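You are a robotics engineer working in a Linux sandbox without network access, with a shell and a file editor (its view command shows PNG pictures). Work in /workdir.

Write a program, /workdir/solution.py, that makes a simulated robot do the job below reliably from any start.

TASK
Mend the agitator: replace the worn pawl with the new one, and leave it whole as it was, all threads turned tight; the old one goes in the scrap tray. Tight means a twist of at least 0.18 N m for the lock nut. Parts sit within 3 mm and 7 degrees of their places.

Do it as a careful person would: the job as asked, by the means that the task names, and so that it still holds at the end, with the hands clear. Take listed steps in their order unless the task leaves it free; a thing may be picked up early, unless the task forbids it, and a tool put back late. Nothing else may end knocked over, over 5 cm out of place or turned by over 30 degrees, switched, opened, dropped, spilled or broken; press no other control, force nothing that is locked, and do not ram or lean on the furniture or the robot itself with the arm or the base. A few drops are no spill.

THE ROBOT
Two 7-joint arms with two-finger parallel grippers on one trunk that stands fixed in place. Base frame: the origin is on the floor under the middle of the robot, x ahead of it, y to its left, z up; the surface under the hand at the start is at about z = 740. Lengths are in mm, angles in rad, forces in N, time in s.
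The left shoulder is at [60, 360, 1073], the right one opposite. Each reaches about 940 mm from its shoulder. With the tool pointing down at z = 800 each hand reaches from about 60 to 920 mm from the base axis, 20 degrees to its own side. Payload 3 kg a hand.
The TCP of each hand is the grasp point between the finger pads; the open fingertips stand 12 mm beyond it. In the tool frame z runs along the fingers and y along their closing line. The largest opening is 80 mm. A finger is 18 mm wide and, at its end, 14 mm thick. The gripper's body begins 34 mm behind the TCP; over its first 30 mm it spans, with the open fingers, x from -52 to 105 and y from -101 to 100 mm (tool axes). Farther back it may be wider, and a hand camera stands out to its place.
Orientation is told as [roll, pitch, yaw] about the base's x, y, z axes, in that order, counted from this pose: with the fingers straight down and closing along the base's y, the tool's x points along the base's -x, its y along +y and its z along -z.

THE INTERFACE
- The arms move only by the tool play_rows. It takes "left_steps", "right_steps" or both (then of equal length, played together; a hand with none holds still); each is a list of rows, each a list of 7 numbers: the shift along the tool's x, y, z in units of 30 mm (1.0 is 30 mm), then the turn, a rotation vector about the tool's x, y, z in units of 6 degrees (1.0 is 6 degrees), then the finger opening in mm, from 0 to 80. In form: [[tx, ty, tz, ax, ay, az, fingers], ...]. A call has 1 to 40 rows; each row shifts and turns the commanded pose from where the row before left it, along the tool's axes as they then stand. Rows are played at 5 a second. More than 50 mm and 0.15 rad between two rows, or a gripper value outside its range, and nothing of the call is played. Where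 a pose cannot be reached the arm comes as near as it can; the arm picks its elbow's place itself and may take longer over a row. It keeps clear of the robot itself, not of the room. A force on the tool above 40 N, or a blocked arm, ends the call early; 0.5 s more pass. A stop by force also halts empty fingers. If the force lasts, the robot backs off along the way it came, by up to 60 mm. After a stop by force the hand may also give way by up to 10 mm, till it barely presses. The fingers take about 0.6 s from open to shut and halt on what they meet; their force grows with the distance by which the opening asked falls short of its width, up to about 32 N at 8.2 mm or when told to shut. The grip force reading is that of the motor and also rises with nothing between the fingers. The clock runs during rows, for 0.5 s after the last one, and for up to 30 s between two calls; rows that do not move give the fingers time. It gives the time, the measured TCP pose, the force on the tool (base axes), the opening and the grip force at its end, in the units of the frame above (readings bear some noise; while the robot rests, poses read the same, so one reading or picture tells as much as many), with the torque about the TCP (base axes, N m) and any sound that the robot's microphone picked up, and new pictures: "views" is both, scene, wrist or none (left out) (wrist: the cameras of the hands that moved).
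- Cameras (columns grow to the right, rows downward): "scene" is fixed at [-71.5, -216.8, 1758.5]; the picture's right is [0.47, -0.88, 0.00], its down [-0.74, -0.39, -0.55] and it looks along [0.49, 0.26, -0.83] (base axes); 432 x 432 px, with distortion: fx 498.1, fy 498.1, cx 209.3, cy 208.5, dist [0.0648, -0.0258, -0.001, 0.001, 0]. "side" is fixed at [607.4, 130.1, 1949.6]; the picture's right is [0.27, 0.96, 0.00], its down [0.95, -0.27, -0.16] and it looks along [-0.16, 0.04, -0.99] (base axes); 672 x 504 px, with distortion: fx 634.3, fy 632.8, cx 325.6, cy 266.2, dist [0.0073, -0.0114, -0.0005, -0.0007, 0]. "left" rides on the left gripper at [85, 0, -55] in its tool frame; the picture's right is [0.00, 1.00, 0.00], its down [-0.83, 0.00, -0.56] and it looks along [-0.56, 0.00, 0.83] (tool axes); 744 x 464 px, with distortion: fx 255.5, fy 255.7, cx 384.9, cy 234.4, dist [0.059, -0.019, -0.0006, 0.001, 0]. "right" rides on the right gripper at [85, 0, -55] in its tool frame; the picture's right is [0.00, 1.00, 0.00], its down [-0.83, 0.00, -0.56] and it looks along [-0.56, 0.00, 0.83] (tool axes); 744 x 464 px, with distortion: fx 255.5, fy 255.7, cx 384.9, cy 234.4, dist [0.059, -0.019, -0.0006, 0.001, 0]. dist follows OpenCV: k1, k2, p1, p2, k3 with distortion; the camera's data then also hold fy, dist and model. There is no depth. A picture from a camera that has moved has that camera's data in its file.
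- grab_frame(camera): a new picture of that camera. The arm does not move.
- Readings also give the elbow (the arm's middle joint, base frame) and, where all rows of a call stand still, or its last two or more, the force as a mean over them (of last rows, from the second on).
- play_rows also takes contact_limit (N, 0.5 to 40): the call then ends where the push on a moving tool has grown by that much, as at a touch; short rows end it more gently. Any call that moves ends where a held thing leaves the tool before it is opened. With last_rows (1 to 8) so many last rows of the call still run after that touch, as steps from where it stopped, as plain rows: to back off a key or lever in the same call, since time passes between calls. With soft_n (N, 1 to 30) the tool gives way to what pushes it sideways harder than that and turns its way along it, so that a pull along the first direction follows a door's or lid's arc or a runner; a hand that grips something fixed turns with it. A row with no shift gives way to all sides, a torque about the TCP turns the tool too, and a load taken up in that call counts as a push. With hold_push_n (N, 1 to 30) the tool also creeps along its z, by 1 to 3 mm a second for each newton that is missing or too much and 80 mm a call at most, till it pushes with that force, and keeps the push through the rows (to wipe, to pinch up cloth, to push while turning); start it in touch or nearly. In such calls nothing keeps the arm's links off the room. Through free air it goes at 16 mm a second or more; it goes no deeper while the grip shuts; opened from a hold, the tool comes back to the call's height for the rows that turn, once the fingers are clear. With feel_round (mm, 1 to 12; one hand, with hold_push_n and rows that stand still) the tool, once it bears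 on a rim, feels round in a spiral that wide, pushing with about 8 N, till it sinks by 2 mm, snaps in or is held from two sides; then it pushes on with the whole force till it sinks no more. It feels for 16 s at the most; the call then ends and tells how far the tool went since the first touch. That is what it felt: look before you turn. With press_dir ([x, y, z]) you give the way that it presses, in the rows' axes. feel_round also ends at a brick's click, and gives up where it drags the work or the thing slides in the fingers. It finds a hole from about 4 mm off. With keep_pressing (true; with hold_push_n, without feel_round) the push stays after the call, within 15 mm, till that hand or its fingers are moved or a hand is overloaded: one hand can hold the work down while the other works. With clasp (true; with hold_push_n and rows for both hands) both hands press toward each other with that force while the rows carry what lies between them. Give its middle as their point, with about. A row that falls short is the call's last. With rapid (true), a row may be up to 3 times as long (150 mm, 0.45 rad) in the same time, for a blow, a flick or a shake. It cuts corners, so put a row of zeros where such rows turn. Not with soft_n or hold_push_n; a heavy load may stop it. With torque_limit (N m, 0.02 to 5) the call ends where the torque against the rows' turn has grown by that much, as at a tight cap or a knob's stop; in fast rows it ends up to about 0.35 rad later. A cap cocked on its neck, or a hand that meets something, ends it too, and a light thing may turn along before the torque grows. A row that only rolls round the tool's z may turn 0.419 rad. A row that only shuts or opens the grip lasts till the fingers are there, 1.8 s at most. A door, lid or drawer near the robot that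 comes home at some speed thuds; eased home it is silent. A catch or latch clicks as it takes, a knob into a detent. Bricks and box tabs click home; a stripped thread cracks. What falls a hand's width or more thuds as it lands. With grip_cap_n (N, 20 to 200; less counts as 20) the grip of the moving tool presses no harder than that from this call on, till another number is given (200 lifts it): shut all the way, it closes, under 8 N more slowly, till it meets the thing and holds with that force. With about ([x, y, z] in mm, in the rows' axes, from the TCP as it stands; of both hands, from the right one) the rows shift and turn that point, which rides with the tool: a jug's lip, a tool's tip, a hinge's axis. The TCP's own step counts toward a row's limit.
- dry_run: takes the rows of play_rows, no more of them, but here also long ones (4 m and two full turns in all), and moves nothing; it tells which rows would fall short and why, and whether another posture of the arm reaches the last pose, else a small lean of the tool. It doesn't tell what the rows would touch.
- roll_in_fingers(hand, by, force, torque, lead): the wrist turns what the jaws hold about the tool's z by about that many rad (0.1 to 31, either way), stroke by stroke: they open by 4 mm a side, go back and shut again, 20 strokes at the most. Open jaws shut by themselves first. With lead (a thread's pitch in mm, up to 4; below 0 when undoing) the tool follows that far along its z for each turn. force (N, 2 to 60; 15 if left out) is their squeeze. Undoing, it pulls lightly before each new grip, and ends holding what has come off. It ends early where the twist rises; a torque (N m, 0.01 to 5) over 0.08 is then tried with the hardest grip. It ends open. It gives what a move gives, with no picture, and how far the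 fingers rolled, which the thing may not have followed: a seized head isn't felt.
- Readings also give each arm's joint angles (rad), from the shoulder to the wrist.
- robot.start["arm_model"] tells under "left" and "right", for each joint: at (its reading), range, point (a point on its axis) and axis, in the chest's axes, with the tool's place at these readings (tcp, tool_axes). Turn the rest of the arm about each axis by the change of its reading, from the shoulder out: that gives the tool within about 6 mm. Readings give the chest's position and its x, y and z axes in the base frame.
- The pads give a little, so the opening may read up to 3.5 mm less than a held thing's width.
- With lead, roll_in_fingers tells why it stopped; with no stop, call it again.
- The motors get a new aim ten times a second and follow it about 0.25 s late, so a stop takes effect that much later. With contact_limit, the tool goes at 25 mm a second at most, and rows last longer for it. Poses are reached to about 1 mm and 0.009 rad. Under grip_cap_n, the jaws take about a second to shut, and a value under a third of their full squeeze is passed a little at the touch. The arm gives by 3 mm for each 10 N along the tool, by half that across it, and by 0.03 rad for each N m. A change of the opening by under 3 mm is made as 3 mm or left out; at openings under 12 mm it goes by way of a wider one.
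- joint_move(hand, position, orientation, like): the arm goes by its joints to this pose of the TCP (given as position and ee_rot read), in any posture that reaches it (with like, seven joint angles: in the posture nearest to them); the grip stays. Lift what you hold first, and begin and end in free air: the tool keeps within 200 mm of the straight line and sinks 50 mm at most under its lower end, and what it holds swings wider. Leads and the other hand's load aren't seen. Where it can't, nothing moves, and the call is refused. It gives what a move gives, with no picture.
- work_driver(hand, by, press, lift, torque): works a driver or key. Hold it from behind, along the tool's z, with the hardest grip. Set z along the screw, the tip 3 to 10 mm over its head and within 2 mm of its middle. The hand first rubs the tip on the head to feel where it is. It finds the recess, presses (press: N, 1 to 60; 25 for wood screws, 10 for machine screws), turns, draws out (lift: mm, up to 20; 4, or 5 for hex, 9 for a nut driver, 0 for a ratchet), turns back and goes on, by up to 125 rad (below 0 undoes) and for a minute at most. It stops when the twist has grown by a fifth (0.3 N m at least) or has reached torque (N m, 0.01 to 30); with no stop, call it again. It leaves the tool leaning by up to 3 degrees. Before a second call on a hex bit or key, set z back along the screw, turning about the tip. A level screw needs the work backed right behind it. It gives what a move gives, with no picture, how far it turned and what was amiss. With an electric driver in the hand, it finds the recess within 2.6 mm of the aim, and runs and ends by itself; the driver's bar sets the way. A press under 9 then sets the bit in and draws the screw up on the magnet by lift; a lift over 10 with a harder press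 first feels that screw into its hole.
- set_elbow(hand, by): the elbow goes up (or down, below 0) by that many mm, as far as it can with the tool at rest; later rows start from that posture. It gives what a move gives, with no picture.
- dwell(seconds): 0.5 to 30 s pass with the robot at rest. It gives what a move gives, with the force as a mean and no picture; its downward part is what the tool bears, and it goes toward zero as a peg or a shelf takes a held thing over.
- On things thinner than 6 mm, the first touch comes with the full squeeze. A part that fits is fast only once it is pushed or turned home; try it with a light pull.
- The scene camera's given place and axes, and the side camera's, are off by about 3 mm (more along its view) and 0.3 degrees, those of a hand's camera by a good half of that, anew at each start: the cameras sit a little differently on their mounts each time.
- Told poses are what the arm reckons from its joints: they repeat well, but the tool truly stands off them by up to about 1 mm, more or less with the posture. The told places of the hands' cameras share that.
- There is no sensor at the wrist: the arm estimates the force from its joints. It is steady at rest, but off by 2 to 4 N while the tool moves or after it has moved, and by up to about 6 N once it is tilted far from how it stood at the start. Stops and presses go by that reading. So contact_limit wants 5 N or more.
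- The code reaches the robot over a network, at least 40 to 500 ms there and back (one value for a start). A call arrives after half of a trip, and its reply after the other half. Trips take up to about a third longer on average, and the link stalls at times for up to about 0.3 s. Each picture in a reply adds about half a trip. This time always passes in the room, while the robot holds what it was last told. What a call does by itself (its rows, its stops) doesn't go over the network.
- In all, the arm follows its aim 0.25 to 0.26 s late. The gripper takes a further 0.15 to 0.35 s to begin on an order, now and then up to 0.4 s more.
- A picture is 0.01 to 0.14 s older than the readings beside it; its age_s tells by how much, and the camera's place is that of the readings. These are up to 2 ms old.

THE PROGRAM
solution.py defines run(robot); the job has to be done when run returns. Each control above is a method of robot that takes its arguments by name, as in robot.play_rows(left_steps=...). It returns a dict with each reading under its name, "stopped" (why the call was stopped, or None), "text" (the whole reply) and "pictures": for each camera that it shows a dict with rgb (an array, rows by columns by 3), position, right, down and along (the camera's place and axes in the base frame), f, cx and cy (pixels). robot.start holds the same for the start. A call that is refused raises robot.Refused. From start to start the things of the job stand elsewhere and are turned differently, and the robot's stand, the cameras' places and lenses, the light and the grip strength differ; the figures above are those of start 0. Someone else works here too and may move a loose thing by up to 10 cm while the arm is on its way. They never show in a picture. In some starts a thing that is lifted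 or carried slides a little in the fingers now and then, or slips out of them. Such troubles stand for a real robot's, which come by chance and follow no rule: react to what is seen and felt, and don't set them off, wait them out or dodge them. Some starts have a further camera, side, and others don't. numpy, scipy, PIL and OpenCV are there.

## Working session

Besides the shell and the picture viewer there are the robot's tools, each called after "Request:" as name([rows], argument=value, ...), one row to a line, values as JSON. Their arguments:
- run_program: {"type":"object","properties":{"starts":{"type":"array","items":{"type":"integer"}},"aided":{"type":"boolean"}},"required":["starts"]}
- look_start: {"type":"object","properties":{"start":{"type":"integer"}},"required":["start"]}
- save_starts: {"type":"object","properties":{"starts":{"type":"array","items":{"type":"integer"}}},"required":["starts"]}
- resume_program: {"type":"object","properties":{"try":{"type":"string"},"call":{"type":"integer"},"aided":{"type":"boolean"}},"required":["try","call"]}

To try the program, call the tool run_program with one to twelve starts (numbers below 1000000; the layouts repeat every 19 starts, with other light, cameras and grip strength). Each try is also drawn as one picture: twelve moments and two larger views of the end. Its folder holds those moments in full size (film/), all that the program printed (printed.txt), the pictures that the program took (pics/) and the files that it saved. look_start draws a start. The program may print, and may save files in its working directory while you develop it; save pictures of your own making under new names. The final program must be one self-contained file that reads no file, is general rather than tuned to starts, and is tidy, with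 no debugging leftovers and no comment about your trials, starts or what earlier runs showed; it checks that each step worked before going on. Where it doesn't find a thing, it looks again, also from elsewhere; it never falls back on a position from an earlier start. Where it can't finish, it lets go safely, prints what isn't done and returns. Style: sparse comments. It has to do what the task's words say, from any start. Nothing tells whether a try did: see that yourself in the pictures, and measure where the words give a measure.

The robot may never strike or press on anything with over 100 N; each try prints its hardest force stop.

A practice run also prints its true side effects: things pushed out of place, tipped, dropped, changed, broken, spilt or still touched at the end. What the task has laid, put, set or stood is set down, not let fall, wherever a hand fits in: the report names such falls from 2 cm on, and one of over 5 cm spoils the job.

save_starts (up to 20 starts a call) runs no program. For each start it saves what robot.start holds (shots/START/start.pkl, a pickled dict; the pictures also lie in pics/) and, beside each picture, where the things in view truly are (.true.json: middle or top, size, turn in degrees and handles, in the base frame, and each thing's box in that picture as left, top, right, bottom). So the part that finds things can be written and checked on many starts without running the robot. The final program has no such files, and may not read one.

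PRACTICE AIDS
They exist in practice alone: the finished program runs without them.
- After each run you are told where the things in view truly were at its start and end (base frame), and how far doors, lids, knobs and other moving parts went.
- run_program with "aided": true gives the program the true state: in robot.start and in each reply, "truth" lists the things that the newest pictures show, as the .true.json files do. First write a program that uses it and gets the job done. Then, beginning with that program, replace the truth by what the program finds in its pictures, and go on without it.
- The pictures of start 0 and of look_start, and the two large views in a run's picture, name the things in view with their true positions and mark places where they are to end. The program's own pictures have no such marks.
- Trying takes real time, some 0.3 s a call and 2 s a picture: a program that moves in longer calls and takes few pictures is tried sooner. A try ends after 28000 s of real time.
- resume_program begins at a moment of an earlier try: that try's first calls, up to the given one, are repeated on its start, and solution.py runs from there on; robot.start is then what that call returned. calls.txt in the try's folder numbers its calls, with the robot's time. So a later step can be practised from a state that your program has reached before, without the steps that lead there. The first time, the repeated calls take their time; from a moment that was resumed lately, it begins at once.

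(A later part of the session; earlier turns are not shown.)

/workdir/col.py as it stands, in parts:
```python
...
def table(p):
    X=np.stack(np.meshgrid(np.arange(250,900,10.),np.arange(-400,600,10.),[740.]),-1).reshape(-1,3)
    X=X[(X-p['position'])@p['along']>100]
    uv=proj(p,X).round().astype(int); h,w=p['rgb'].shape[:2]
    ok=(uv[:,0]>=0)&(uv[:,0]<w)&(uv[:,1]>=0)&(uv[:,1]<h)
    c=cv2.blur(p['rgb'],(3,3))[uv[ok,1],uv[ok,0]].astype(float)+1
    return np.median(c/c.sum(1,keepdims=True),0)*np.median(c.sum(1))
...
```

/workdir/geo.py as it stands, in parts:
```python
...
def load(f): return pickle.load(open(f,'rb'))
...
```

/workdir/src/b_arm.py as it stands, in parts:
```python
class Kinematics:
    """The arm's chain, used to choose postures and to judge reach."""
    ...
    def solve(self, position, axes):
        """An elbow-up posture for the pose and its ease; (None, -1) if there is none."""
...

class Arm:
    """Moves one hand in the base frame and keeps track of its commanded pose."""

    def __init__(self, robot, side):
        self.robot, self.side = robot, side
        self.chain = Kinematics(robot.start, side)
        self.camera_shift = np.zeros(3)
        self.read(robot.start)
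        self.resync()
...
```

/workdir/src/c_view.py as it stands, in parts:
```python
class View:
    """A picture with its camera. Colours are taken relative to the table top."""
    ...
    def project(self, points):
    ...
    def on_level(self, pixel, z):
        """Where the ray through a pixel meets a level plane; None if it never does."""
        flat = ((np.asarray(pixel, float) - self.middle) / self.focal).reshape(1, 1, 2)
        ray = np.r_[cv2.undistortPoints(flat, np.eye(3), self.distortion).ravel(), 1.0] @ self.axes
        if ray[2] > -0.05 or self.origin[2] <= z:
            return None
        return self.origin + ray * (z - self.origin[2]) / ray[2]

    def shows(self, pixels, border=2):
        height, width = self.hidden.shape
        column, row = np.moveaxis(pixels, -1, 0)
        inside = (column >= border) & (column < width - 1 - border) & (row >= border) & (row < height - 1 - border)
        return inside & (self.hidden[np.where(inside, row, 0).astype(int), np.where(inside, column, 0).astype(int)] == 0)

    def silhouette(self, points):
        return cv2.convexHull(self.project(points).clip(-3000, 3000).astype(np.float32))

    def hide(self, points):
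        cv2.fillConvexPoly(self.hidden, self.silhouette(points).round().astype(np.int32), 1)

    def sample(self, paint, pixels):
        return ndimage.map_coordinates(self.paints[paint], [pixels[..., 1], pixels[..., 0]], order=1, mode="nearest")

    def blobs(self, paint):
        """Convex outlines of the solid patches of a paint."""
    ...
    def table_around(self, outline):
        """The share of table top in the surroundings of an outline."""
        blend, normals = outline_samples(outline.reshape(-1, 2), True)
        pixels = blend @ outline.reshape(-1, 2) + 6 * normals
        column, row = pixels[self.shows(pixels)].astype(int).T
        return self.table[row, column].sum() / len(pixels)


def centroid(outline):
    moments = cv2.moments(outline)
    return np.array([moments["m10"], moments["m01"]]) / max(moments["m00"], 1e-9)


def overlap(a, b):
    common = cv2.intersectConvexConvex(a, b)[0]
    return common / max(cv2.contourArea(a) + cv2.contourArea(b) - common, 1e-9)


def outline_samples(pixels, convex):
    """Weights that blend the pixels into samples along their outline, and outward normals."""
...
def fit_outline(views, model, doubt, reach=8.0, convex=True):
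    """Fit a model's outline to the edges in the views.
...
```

View /workdir/v/a.png

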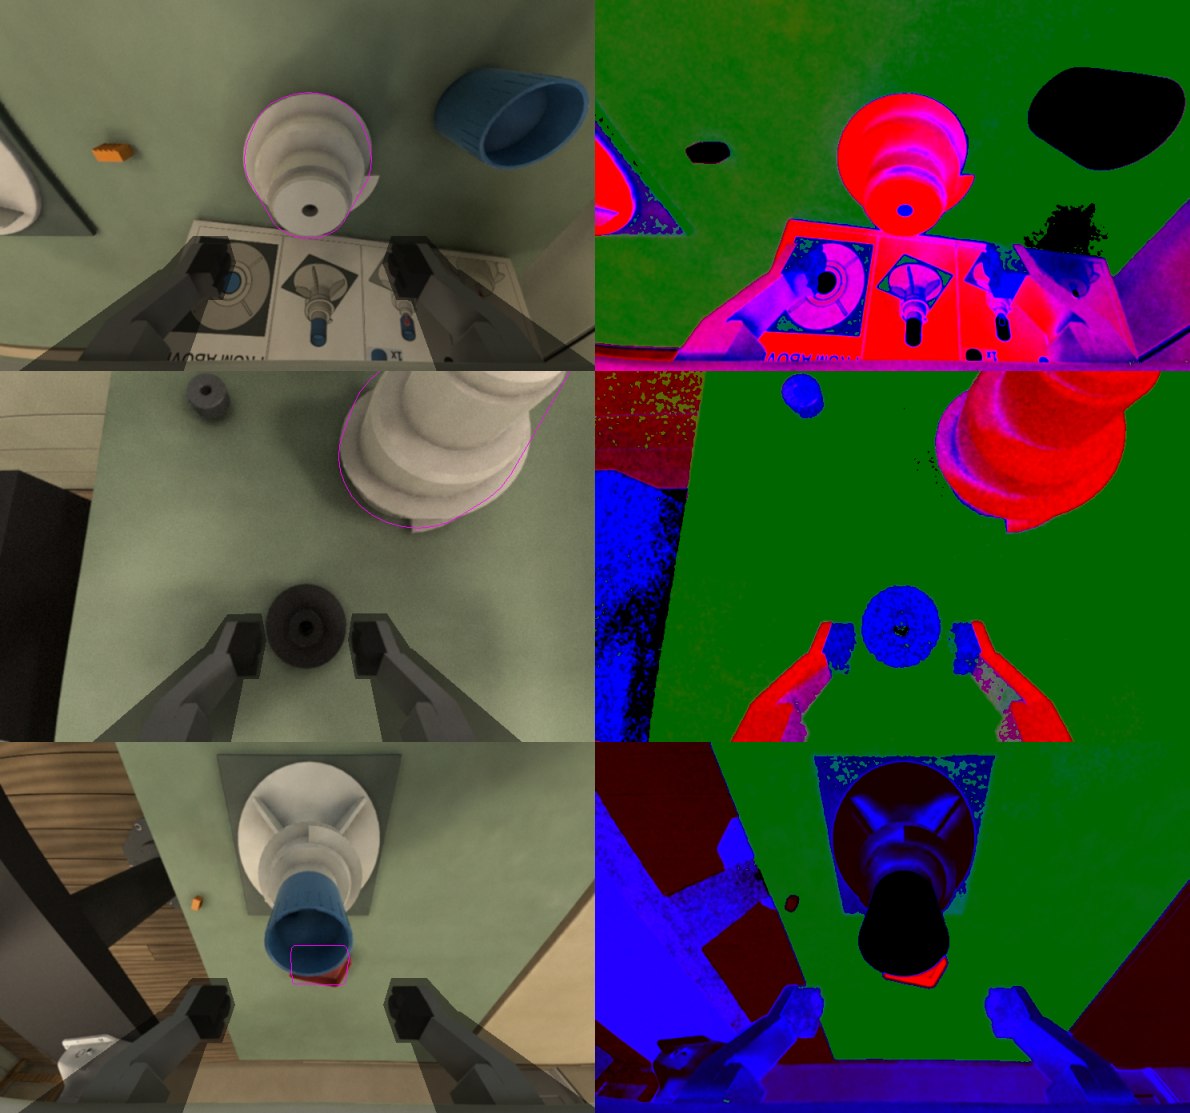

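```bash
cd /workdir; cat > src/a_head.py <<'E'
"""Replace the worn pawl of a washing machine agitator.

Cap, lock nut, auger and retainer are taken off and parked, the pawls are swapped and
the stack is built up again. Lengths are in mm and angles in degrees, in the base frame.
"""
from dataclasses import dataclass

import cv2
import numpy as np
from scipy import ndimage
from scipy.spatial.transform import Rotation

UP = np.array([0.0, 0.0, 1.0])
TOOL_DOWN = np.diag([-1.0, 1.0, -1.0])
CAMERA = np.array([85.0, 0.0, -55.0])
# The outline of an open finger's pad as the hand's camera sees it, in the tool frame.
PAD = np.array([[9.1, 48.6, 9.1], [9.1, 38.5, 9.0], [-0.5, 41.5, 13.5], [-0.3, 41.5, 11.9], [-3.3, 40.0, 12.0],
                [-7.3, 40.0, 10.2], [-7.6, 40.0, 5.9], [-8.0, 41.5, 3.9], [-11.2, 41.5, 2.8], [-9.3, 40.4, -5.2],
                [-9.6, 48.7, -5.2], [7.1, 48.5, -5.2], [9.1, 49.0, -5.7], [9.1, 49.5, 7.4]])

TABLE = 740.0
TRAY_FLOOR = TABLE + 4
SHAFT_TOP = TABLE + 213
TALLEST = TABLE + 270
HIGH = TABLE + 350
PAWL_CIRCLE = 26.0


class Failed(Exception):
    """A step could not be done."""


class Dropped(Failed):
    """A held part has left the fingers."""


def turn(axis, degrees):
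    return Rotation.from_euler(axis, degrees, degrees=True).as_matrix()


def hand_pose(yaw=0.0, lean=0.0):
    """Tool axes; a positive lean lifts the camera's side, a negative one lowers it."""
    return turn("z", yaw) @ turn("y", lean) @ TOOL_DOWN


def yaw_of(axes):
    return float(np.degrees(np.arctan2(-axes[0, 1], axes[1, 1])))


def lean_of(axes):
    return float(np.degrees(np.arctan2(axes[2, 0], -axes[2, 2])))


def heading(yaw):
    return turn("z", yaw)[:, 0]


def wrap(degrees, period=360.0):
    return (degrees + period / 2) % period - period / 2


def at(point, z):
    return np.array([point[0], point[1], z], float)


def norm(vector):
    return float(np.linalg.norm(vector))


def apart(a, b):
    """Distance as seen from above."""
    return norm(np.subtract(a[:2], b[:2]))


def angle_between(a, b):
    return float(np.degrees(Rotation.from_matrix(a.T @ b).magnitude()))


def rings(*profile, count=32):
    """Points of a round body, from pairs of radius and height."""
    angles = np.linspace(0, 2 * np.pi, count, endpoint=False)
    return np.concatenate([np.c_[r * np.cos(angles), r * np.sin(angles), np.full(count, z)] for r, z in profile])


def box(xs, ys, zs):
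    return np.array([[x, y, z] for x in xs for y in ys for z in zs], float)


def hand_points(opening):
    """Points on the fingers, palm, camera and wrist, in the tool frame."""
    half, across = opening / 2, np.linspace(-101, 101, 9)
    return np.concatenate([
        box((-9, 9), (-half - 14, -half, half, half + 14), (12, -5)), box((-10, 10), (-half - 28, half + 28), (-20,)),
        box((-19, 19), across, (-34,)), box((-30, 30), across, (-64, -100)), box((-52,), (-18, 18), (-44, -80)),
        box((78, 93), (-20, 20), (-49,)), box((50, 110), (-20, 20), (-72,)),
        rings((52, -105), (52, -160), (55, -230), count=8)])

E
python - <<'E'
s=open('/workdir/src/b_arm.py').read()
k=s[:s.index('class Arm:')].lstrip('\n')
open('/workdir/src/d_kin.py','w').write('\n\n'+k.rstrip('\n')+'\n')
s=open('/workdir/src/c_view.py').read()
s+='''

def best_shift(views, bodies, radius):
    """The level shift that lays the bodies' outlines best on edges, by trying them all."""
    steps = np.linspace(-radius, radius, 19)
    shifts = box(steps, steps, (0,))
    score = -1e-3 * np.linalg.norm(shifts, axis=1) / radius
    for view in views:
        for paint, points in bodies:
            blend, normals = outline_samples(view.project(points).clip(-3000, 3000), True)
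            pixels = view.project(shifts[:, None] + blend @ points)
            drop = view.sample(paint, pixels - 3 * normals) - view.sample(paint, pixels + 3 * normals)
            score += (drop.clip(-0.5, 0.5) * view.shows(pixels)).mean(axis=1)
    return shifts[score.argmax()]
'''
open('/workdir/src/b_view.py','w').write(s)
E
mkdir -p old; mv src/b_arm.py src/c_view.py src/d_part.py old/
cat > src/c_part.py <<'E'


class Part:
    """A loose thing: its shape about its middle and where it is.

    place is "seat", "table", "hand", "tray" or "lost"; doubt is how far off the centre may be.
    """

    def __init__(self, name, paint, points, seat=None, place="seat"):
        self.name, self.paint, self.points, self.place = name, paint, points, place
        self.seat = None if seat is None else TABLE + seat
        self.round_body = len(points) > 30
        self.centre, self.yaw, self.rest = None, 0.0, np.eye(3)
        self.doubt = np.inf
        self.facing_known = False

    @property
    def axes(self):
        return turn("z", self.yaw) @ self.rest

    @property
    def half_height(self):
        return float(-(self.points @ self.rest.T)[:, 2].min())

    @property
    def top(self):
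        return at(self.centre, self.body()[:, 2].max())

    @property
    def radius(self):
        return float(np.linalg.norm((self.points @ self.rest.T)[:, :2], axis=1).max())

    def body(self, shift=(0.0, 0.0, 0.0), twist=0.0):
        return self.centre + shift + self.points @ (turn("z", twist) @ self.axes).T

    def sightings(self, view, level=TABLE):
        """Poses in which the part would explain a patch of the picture: (match, centre, yaw, rest)."""
        found = []
        for outline in view.blobs(self.paint):
            if level == TABLE and view.table_around(outline) < 0.35:
                continue
            for rest in [np.eye(3)]:
                points = self.points @ rest.T
                height = level - points[:, 2].min()
                middle = view.on_level(centroid(outline), height)
                if middle is None:
                    continue
                if not 0.3 < cv2.contourArea(view.silhouette(middle + points)) / cv2.contourArea(outline) < 3:
                    continue
                trials = []
                for yaw in [self.yaw] if self.round_body and abs(rest[2, 2]) > 0.99 else range(0, 360, 10):
                    turned = points @ turn("z", yaw).T
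                    seen = view.on_level(centroid(view.silhouette(middle + turned)), height)
                    if seen is not None:
                        centre = 2 * middle - seen
                        trials.append((overlap(outline, view.silhouette(centre + turned)), centre, yaw, rest))
                found += sorted(trials, key=lambda trial: -trial[0])[:1]
        return sorted((trial for trial in found if trial[0] > 0.72), key=lambda trial: -trial[0])

    def track(self, view):
        """Take the part's place from a picture, where that knows better."""
        for _, centre, yaw, rest in self.sightings(view):
            body = centre + self.points @ (turn("z", yaw) @ rest).T
            distance = norm(centre - view.origin)
            if not view.shows(view.project(body), 6).all() or distance > 800:
                continue
            doubt = 0.02 * distance + 0.15 * self.radius
            moved = 0.0 if self.place == "lost" else apart(centre, self.centre)
            if moved > 160:
                continue
            if self.place == "lost" or doubt < self.doubt or moved > doubt + self.doubt:
                self.centre, self.yaw, self.rest, self.doubt = centre, yaw, rest, doubt
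                self.place, self.facing_known = "table", False
            return True
        return False


class Room:
    """The free table top and what stands in the hands' way."""

    CELL = 10.0
    CORNER = np.array([0.0, -900.0])
    AGITATOR = ((112, TABLE + 60), (75, TABLE + 100), (40, TABLE + 128), (20, SHAFT_TOP))

    def __init__(self, parts):
        self.parts = parts
        self.axis = None
        index = np.stack(np.meshgrid(np.arange(130), np.arange(200), indexing="ij"), axis=-1)
        self.cells = np.dstack([self.CORNER + self.CELL * index, np.full(index.shape[:2], TABLE)])
        self.bare = np.zeros(index.shape[:2], bool)
        self.explained = np.zeros_like(self.bare)
        self.from_edge = self.from_tall = None

    def distances(self, point):
        return np.linalg.norm(self.cells[..., :2] - point[:2], axis=-1)

    def standing(self, skip=()):
        return [part for part in self.parts if part.place in ("seat", "table") and part.centre is not None and part not in skip]

    def mark(self, view):
        """Note the bare table that a picture shows; what is never seen bare counts as tall."""
        pixels = view.project(self.cells)
        shown = view.shows(pixels)
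        column, row = pixels[shown].round().astype(int).T
        self.bare[shown] |= view.table[row, column]
        for centre, radius in [(self.axis, 150)] + [(part.centre, part.radius) for part in self.standing()]:
            self.explained |= self.distances(centre) < radius + 25
        clear = ndimage.binary_opening(self.bare | self.explained, iterations=2)
        clear = ndimage.binary_closing(clear, iterations=2)
        self.from_edge = self.CELL * ndimage.distance_transform_edt(clear)
        near_edge = np.percentile(np.nonzero(clear)[0], 1) + 3
        clear[:int(near_edge)] = True
        self.from_tall = self.CELL * (ndimage.distance_transform_edt(clear) - ndimage.distance_transform_edt(~clear))

    def lookup(self, grid, points):
        index = (points[..., :2] - self.CORNER) / self.CELL
        return ndimage.map_coordinates(grid, np.moveaxis(index, -1, 0), order=1, mode="nearest")

    def clearance(self, points, skip=(), agitator=True):
        """The least gap between the points and the things on the table."""
        columns = [(part.centre, part.radius, part.top[2]) for part in self.standing(skip)
                   if agitator or part.place != "seat"]
        columns += [(self.axis, radius, top) for radius, top in self.AGITATOR if agitator]
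        gaps = [np.maximum(self.lookup(self.from_tall, points), points[:, 2] - TALLEST)]
        gaps += [np.maximum(np.linalg.norm(points[:, :2] - centre[:2], axis=1) - radius, points[:, 2] - top)
                 for centre, radius, top in columns]
        return float(np.min(gaps))

    def free_spots(self, part, near):
        """Spots with room for the part, the roomy ones close to a point first."""
        edge = self.from_edge - part.radius
        gap = np.min([self.distances(self.axis) - 150] + [self.distances(other.centre) - other.radius
                                                           for other in self.standing([part])], axis=0) - part.radius
        cost = 0.35 * self.distances(near) - np.minimum(gap, 100) - np.minimum(edge, 100)
        cost[(edge < 35) | (gap < 30) | (self.distances(self.axis) > 520)] = np.inf
        cost, cells = cost[::3, ::3].ravel(), self.cells[::3, ::3].reshape(-1, 3)
        return [cells[i] for i in np.argsort(cost) if np.isfinite(cost[i])]
E
cat > src/e_arm.py <<'E'


class Arm:
    """Moves one hand in the base frame and keeps track of its commanded pose and its load."""

    def __init__(self, robot, side):
        self.robot, self.side = robot, side
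        self.chain = Kinematics(robot.start, side)
        self.home = np.array([380.0, 520.0 if side == "left" else -520.0, 1150.0])
        self.opening = 80.0
        self.load = self.load_offset = self.load_axes = self.load_width = None
        self.mount, self.table_colour, self.calibrated = CAMERA.copy(), None, False
        self.read(robot.start)
        self.resync()
        self.first_view = self.view()

    def read(self, reply):
        self.reply = reply
        self.position = np.array(reply[f"{self.side}_position"], float)
        self.axes = Rotation.from_euler("xyz", reply[f"{self.side}_ee_rot"]).as_matrix() @ TOOL_DOWN
        self.width = reply[f"{self.side}_gripper_width"]
        self.force = np.array(reply[f"{self.side}_force"], float)
        self.joints = np.array(reply[f"{self.side}_joint angles"], float)
        if self.load and self.width < 0.5 * self.load_width:
            part, self.load = self.load, None
            part.place, part.centre = "lost", self.position + self.axes @ self.load_offset
            self.resync()
            raise Dropped(f"the {part.name} slipped out of the fingers")
        return reply

    def resync(self):
        self.aim, self.aim_axes = self.position.copy(), self.axes.copy()

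    def heard(self, sound):
        return any(line.startswith("heard") and sound in line for line in self.reply["text"].splitlines())

    def view(self):
        """The picture of the last reply; the open fingers in it tell how the camera is mounted."""
        view = View(self.reply["pictures"][self.side], self.position + self.axes @ self.mount, self.table_colour)
        self.table_colour = view.table_colour
        if not self.calibrated and self.width > 79.5:
            shift, match = fit_outline([view], lambda change: [
                ("dark", self.position + (PAD * [1, side, 1] - change) @ self.axes.T) for side in (1, -1)],
                (2, 2, 2), reach=12, convex=False)
            if match > 0.7:
                self.mount, self.calibrated = CAMERA + shift, True
                view.origin = self.position + self.axes @ self.mount
        half = self.width / 2
        for side in (1, -1):
            pad = np.r_[box((-10, 10), (half - 1, half + 15), (13,)), box((-10, 10), (half - 1, half + 19), (-6,))]
            link = np.r_[box((-11, 11), (half + 6, half + 19), (-5,)), box((-11, 11), (half + 4, half + 45), (-45,))]
            for points in (pad, link):
                view.hide(self.position + points * [1, side, 1] @ self.axes.T)
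        return view

    def look(self):
        self.play([self.still()], views="wrist")
        return self.view()

    def load_points(self):
        return self.load_offset + self.load.points @ self.load_axes.T

    def points(self, position, axes):
        """Points on the hand and its load at a pose."""
        points = hand_points(self.load_width if self.load else max(self.opening, self.width))
        if self.load:
            inner = [self.load_offset + self.load.points[::2] * [share, share, 1] @ self.load_axes.T for share in (1, 0.5, 0)]
            points = np.concatenate([points, *inner])
        return position + points @ axes.T

    def ease(self, positions, axes):
        least = np.inf
        for position in positions:
            least = min(least, self.chain.solve(position, axes)[1])
            if least < 0:
                break
        return least

    def wrist_yaw(self, position, axes):
        """The hand's yaw, counted so that the wrist never has to turn past its end."""
        reach = position - self.chain.shoulder
        middle = np.degrees(np.arctan2(reach[1], reach[0])) - 45
        return middle + wrap(yaw_of(axes) - middle)

    def path(self, start, end, step, spin):
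        """Evenly spaced poses along a straight line, without the first."""
        (here, here_axes), (there, there_axes) = start, end
        yaw = self.wrist_yaw(there, there_axes) - self.wrist_yaw(here, here_axes)
        if angle_between(here_axes, there_axes) < 10:
            yaw = wrap(yaw)
        tilt = Rotation.from_matrix(here_axes.T @ turn("z", -yaw) @ there_axes).as_rotvec()
        count = int(np.ceil(max(1.0, norm(there - here) / step, (abs(yaw) + np.degrees(norm(tilt))) / spin)))
        return [(here + share * (there - here), turn("z", share * yaw) @ here_axes @ Rotation.from_rotvec(share * tilt).as_matrix())
                for share in np.arange(1, count + 1) / count]

    def rows(self, poses):
        rows = []
        for (here, here_axes), (there, there_axes) in zip([(self.aim, self.aim_axes)] + poses, poses):
            twist = Rotation.from_matrix(here_axes.T @ there_axes).as_rotvec(degrees=True)
            rows.append([float(value) for value in (*here_axes.T @ (there - here) / 30, *twist / 6, self.opening)])
        return rows

    def still(self):
        return [0.0] * 6 + [self.opening]

    def play(self, rows, **options):
        return self.read(self.robot.play_rows(**{f"{self.side}_steps": rows}, **options))

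    def can_follow(self, corners):
        poses = []
        for start, end in zip([(self.aim, self.aim_axes)] + corners, corners):
            poses += self.path(start, end, 150, 30)
        reply = self.robot.dry_run(**{f"{self.side}_steps": self.rows(poses)})
        return "fall short" not in reply["text"]

    def move(self, position, axes=None, step=35.0, **options):
        """Go in a straight line; True if the move ran to its end."""
        position = np.array(position, float)
        axes = self.aim_axes if axes is None else axes
        rows = self.rows(self.path((self.aim, self.aim_axes), (position, axes), min(step, 28 if self.load else 45), 8.0))
        for first in range(0, len(rows), 40):
            if self.play(rows[first:first + 40], **options)["stopped"]:
                self.resync()
                return False
        if norm(self.position - position) > 3 or angle_between(self.axes, axes) > 2:
            self.resync()
            return False
        # The aim is not reported, so its estimate is drawn toward the readings.
        drift = Rotation.from_matrix(axes.T @ self.axes).as_rotvec()
        self.aim = position + 0.5 * (self.position - position)
        self.aim_axes = axes @ Rotation.from_rotvec(0.5 * drift).as_matrix()
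        return True

    def go(self, position, axes=None, **options):
        """A move through free air, which has to arrive."""
        axes = self.aim_axes if axes is None else axes
        if self.move(position, axes, **options):
            return
        stopped = self.reply["stopped"]
        self.fingers(self.opening)
        if stopped or not self.move(position, axes, **options):
            raise Failed(f"the {self.side} hand could not get to {np.round(position)}")

    def settle(self, position, axes):
        """Arrive precisely; the arm ignores steps under a millimetre, so it retries from above."""
        self.go(position, axes, step=12)
        for _ in range(3):
            if apart(self.position, position) <= 0.5 and angle_between(self.axes, axes) < 0.6:
                return
            self.go(position + 3 * UP, axes)
            self.go(position, axes)

    def lower(self, target, axes, step=3.0):
        """Go down to a touch a little past the target; gives the height left over it."""
        for _ in range(3):
            before = self.position[2]
            arrived = self.move(target - 4 * UP, axes, step=step, contact_limit=6)
            if arrived or self.position[2] < target[2] + 1.5 or before - self.position[2] < 1.0:
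                break
        return float(self.position[2] - target[2])

    def swing(self, position, axes):
        """Go by the joints, into a good posture for the pose."""
        posture, _ = self.chain.solve(position, axes)
        if posture is None:
            raise Failed(f"the {self.side} arm has no posture for {np.round(position)}")
        angles = Rotation.from_matrix(axes @ TOOL_DOWN).as_euler("xyz")
        self.read(self.robot.joint_move(hand=self.side, position=position.tolist(), orientation=angles.tolist(),
                                        like=posture.tolist()))
        self.resync()

    def fingers(self, opening):
        self.opening = float(opening)
        if opening > 0:
            self.load = None
        self.play([self.still()] * 2)

    def press_down(self, newtons, rows=5, **options):
        self.play([self.still()] * rows, hold_push_n=newtons, press_dir=(self.aim_axes.T @ -UP).tolist(), **options)
        self.resync()

    def roll(self, **options):
        """Turn the nut stroke by stroke; gives why that stopped."""
        self.load = None
        self.read(self.robot.roll_in_fingers(hand=self.side, **options))
        self.resync()
        self.opening = float(np.clip(self.width, 0, 80))
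        return self.reply["stopped"] or ""
E
```

```text
(no output)
```

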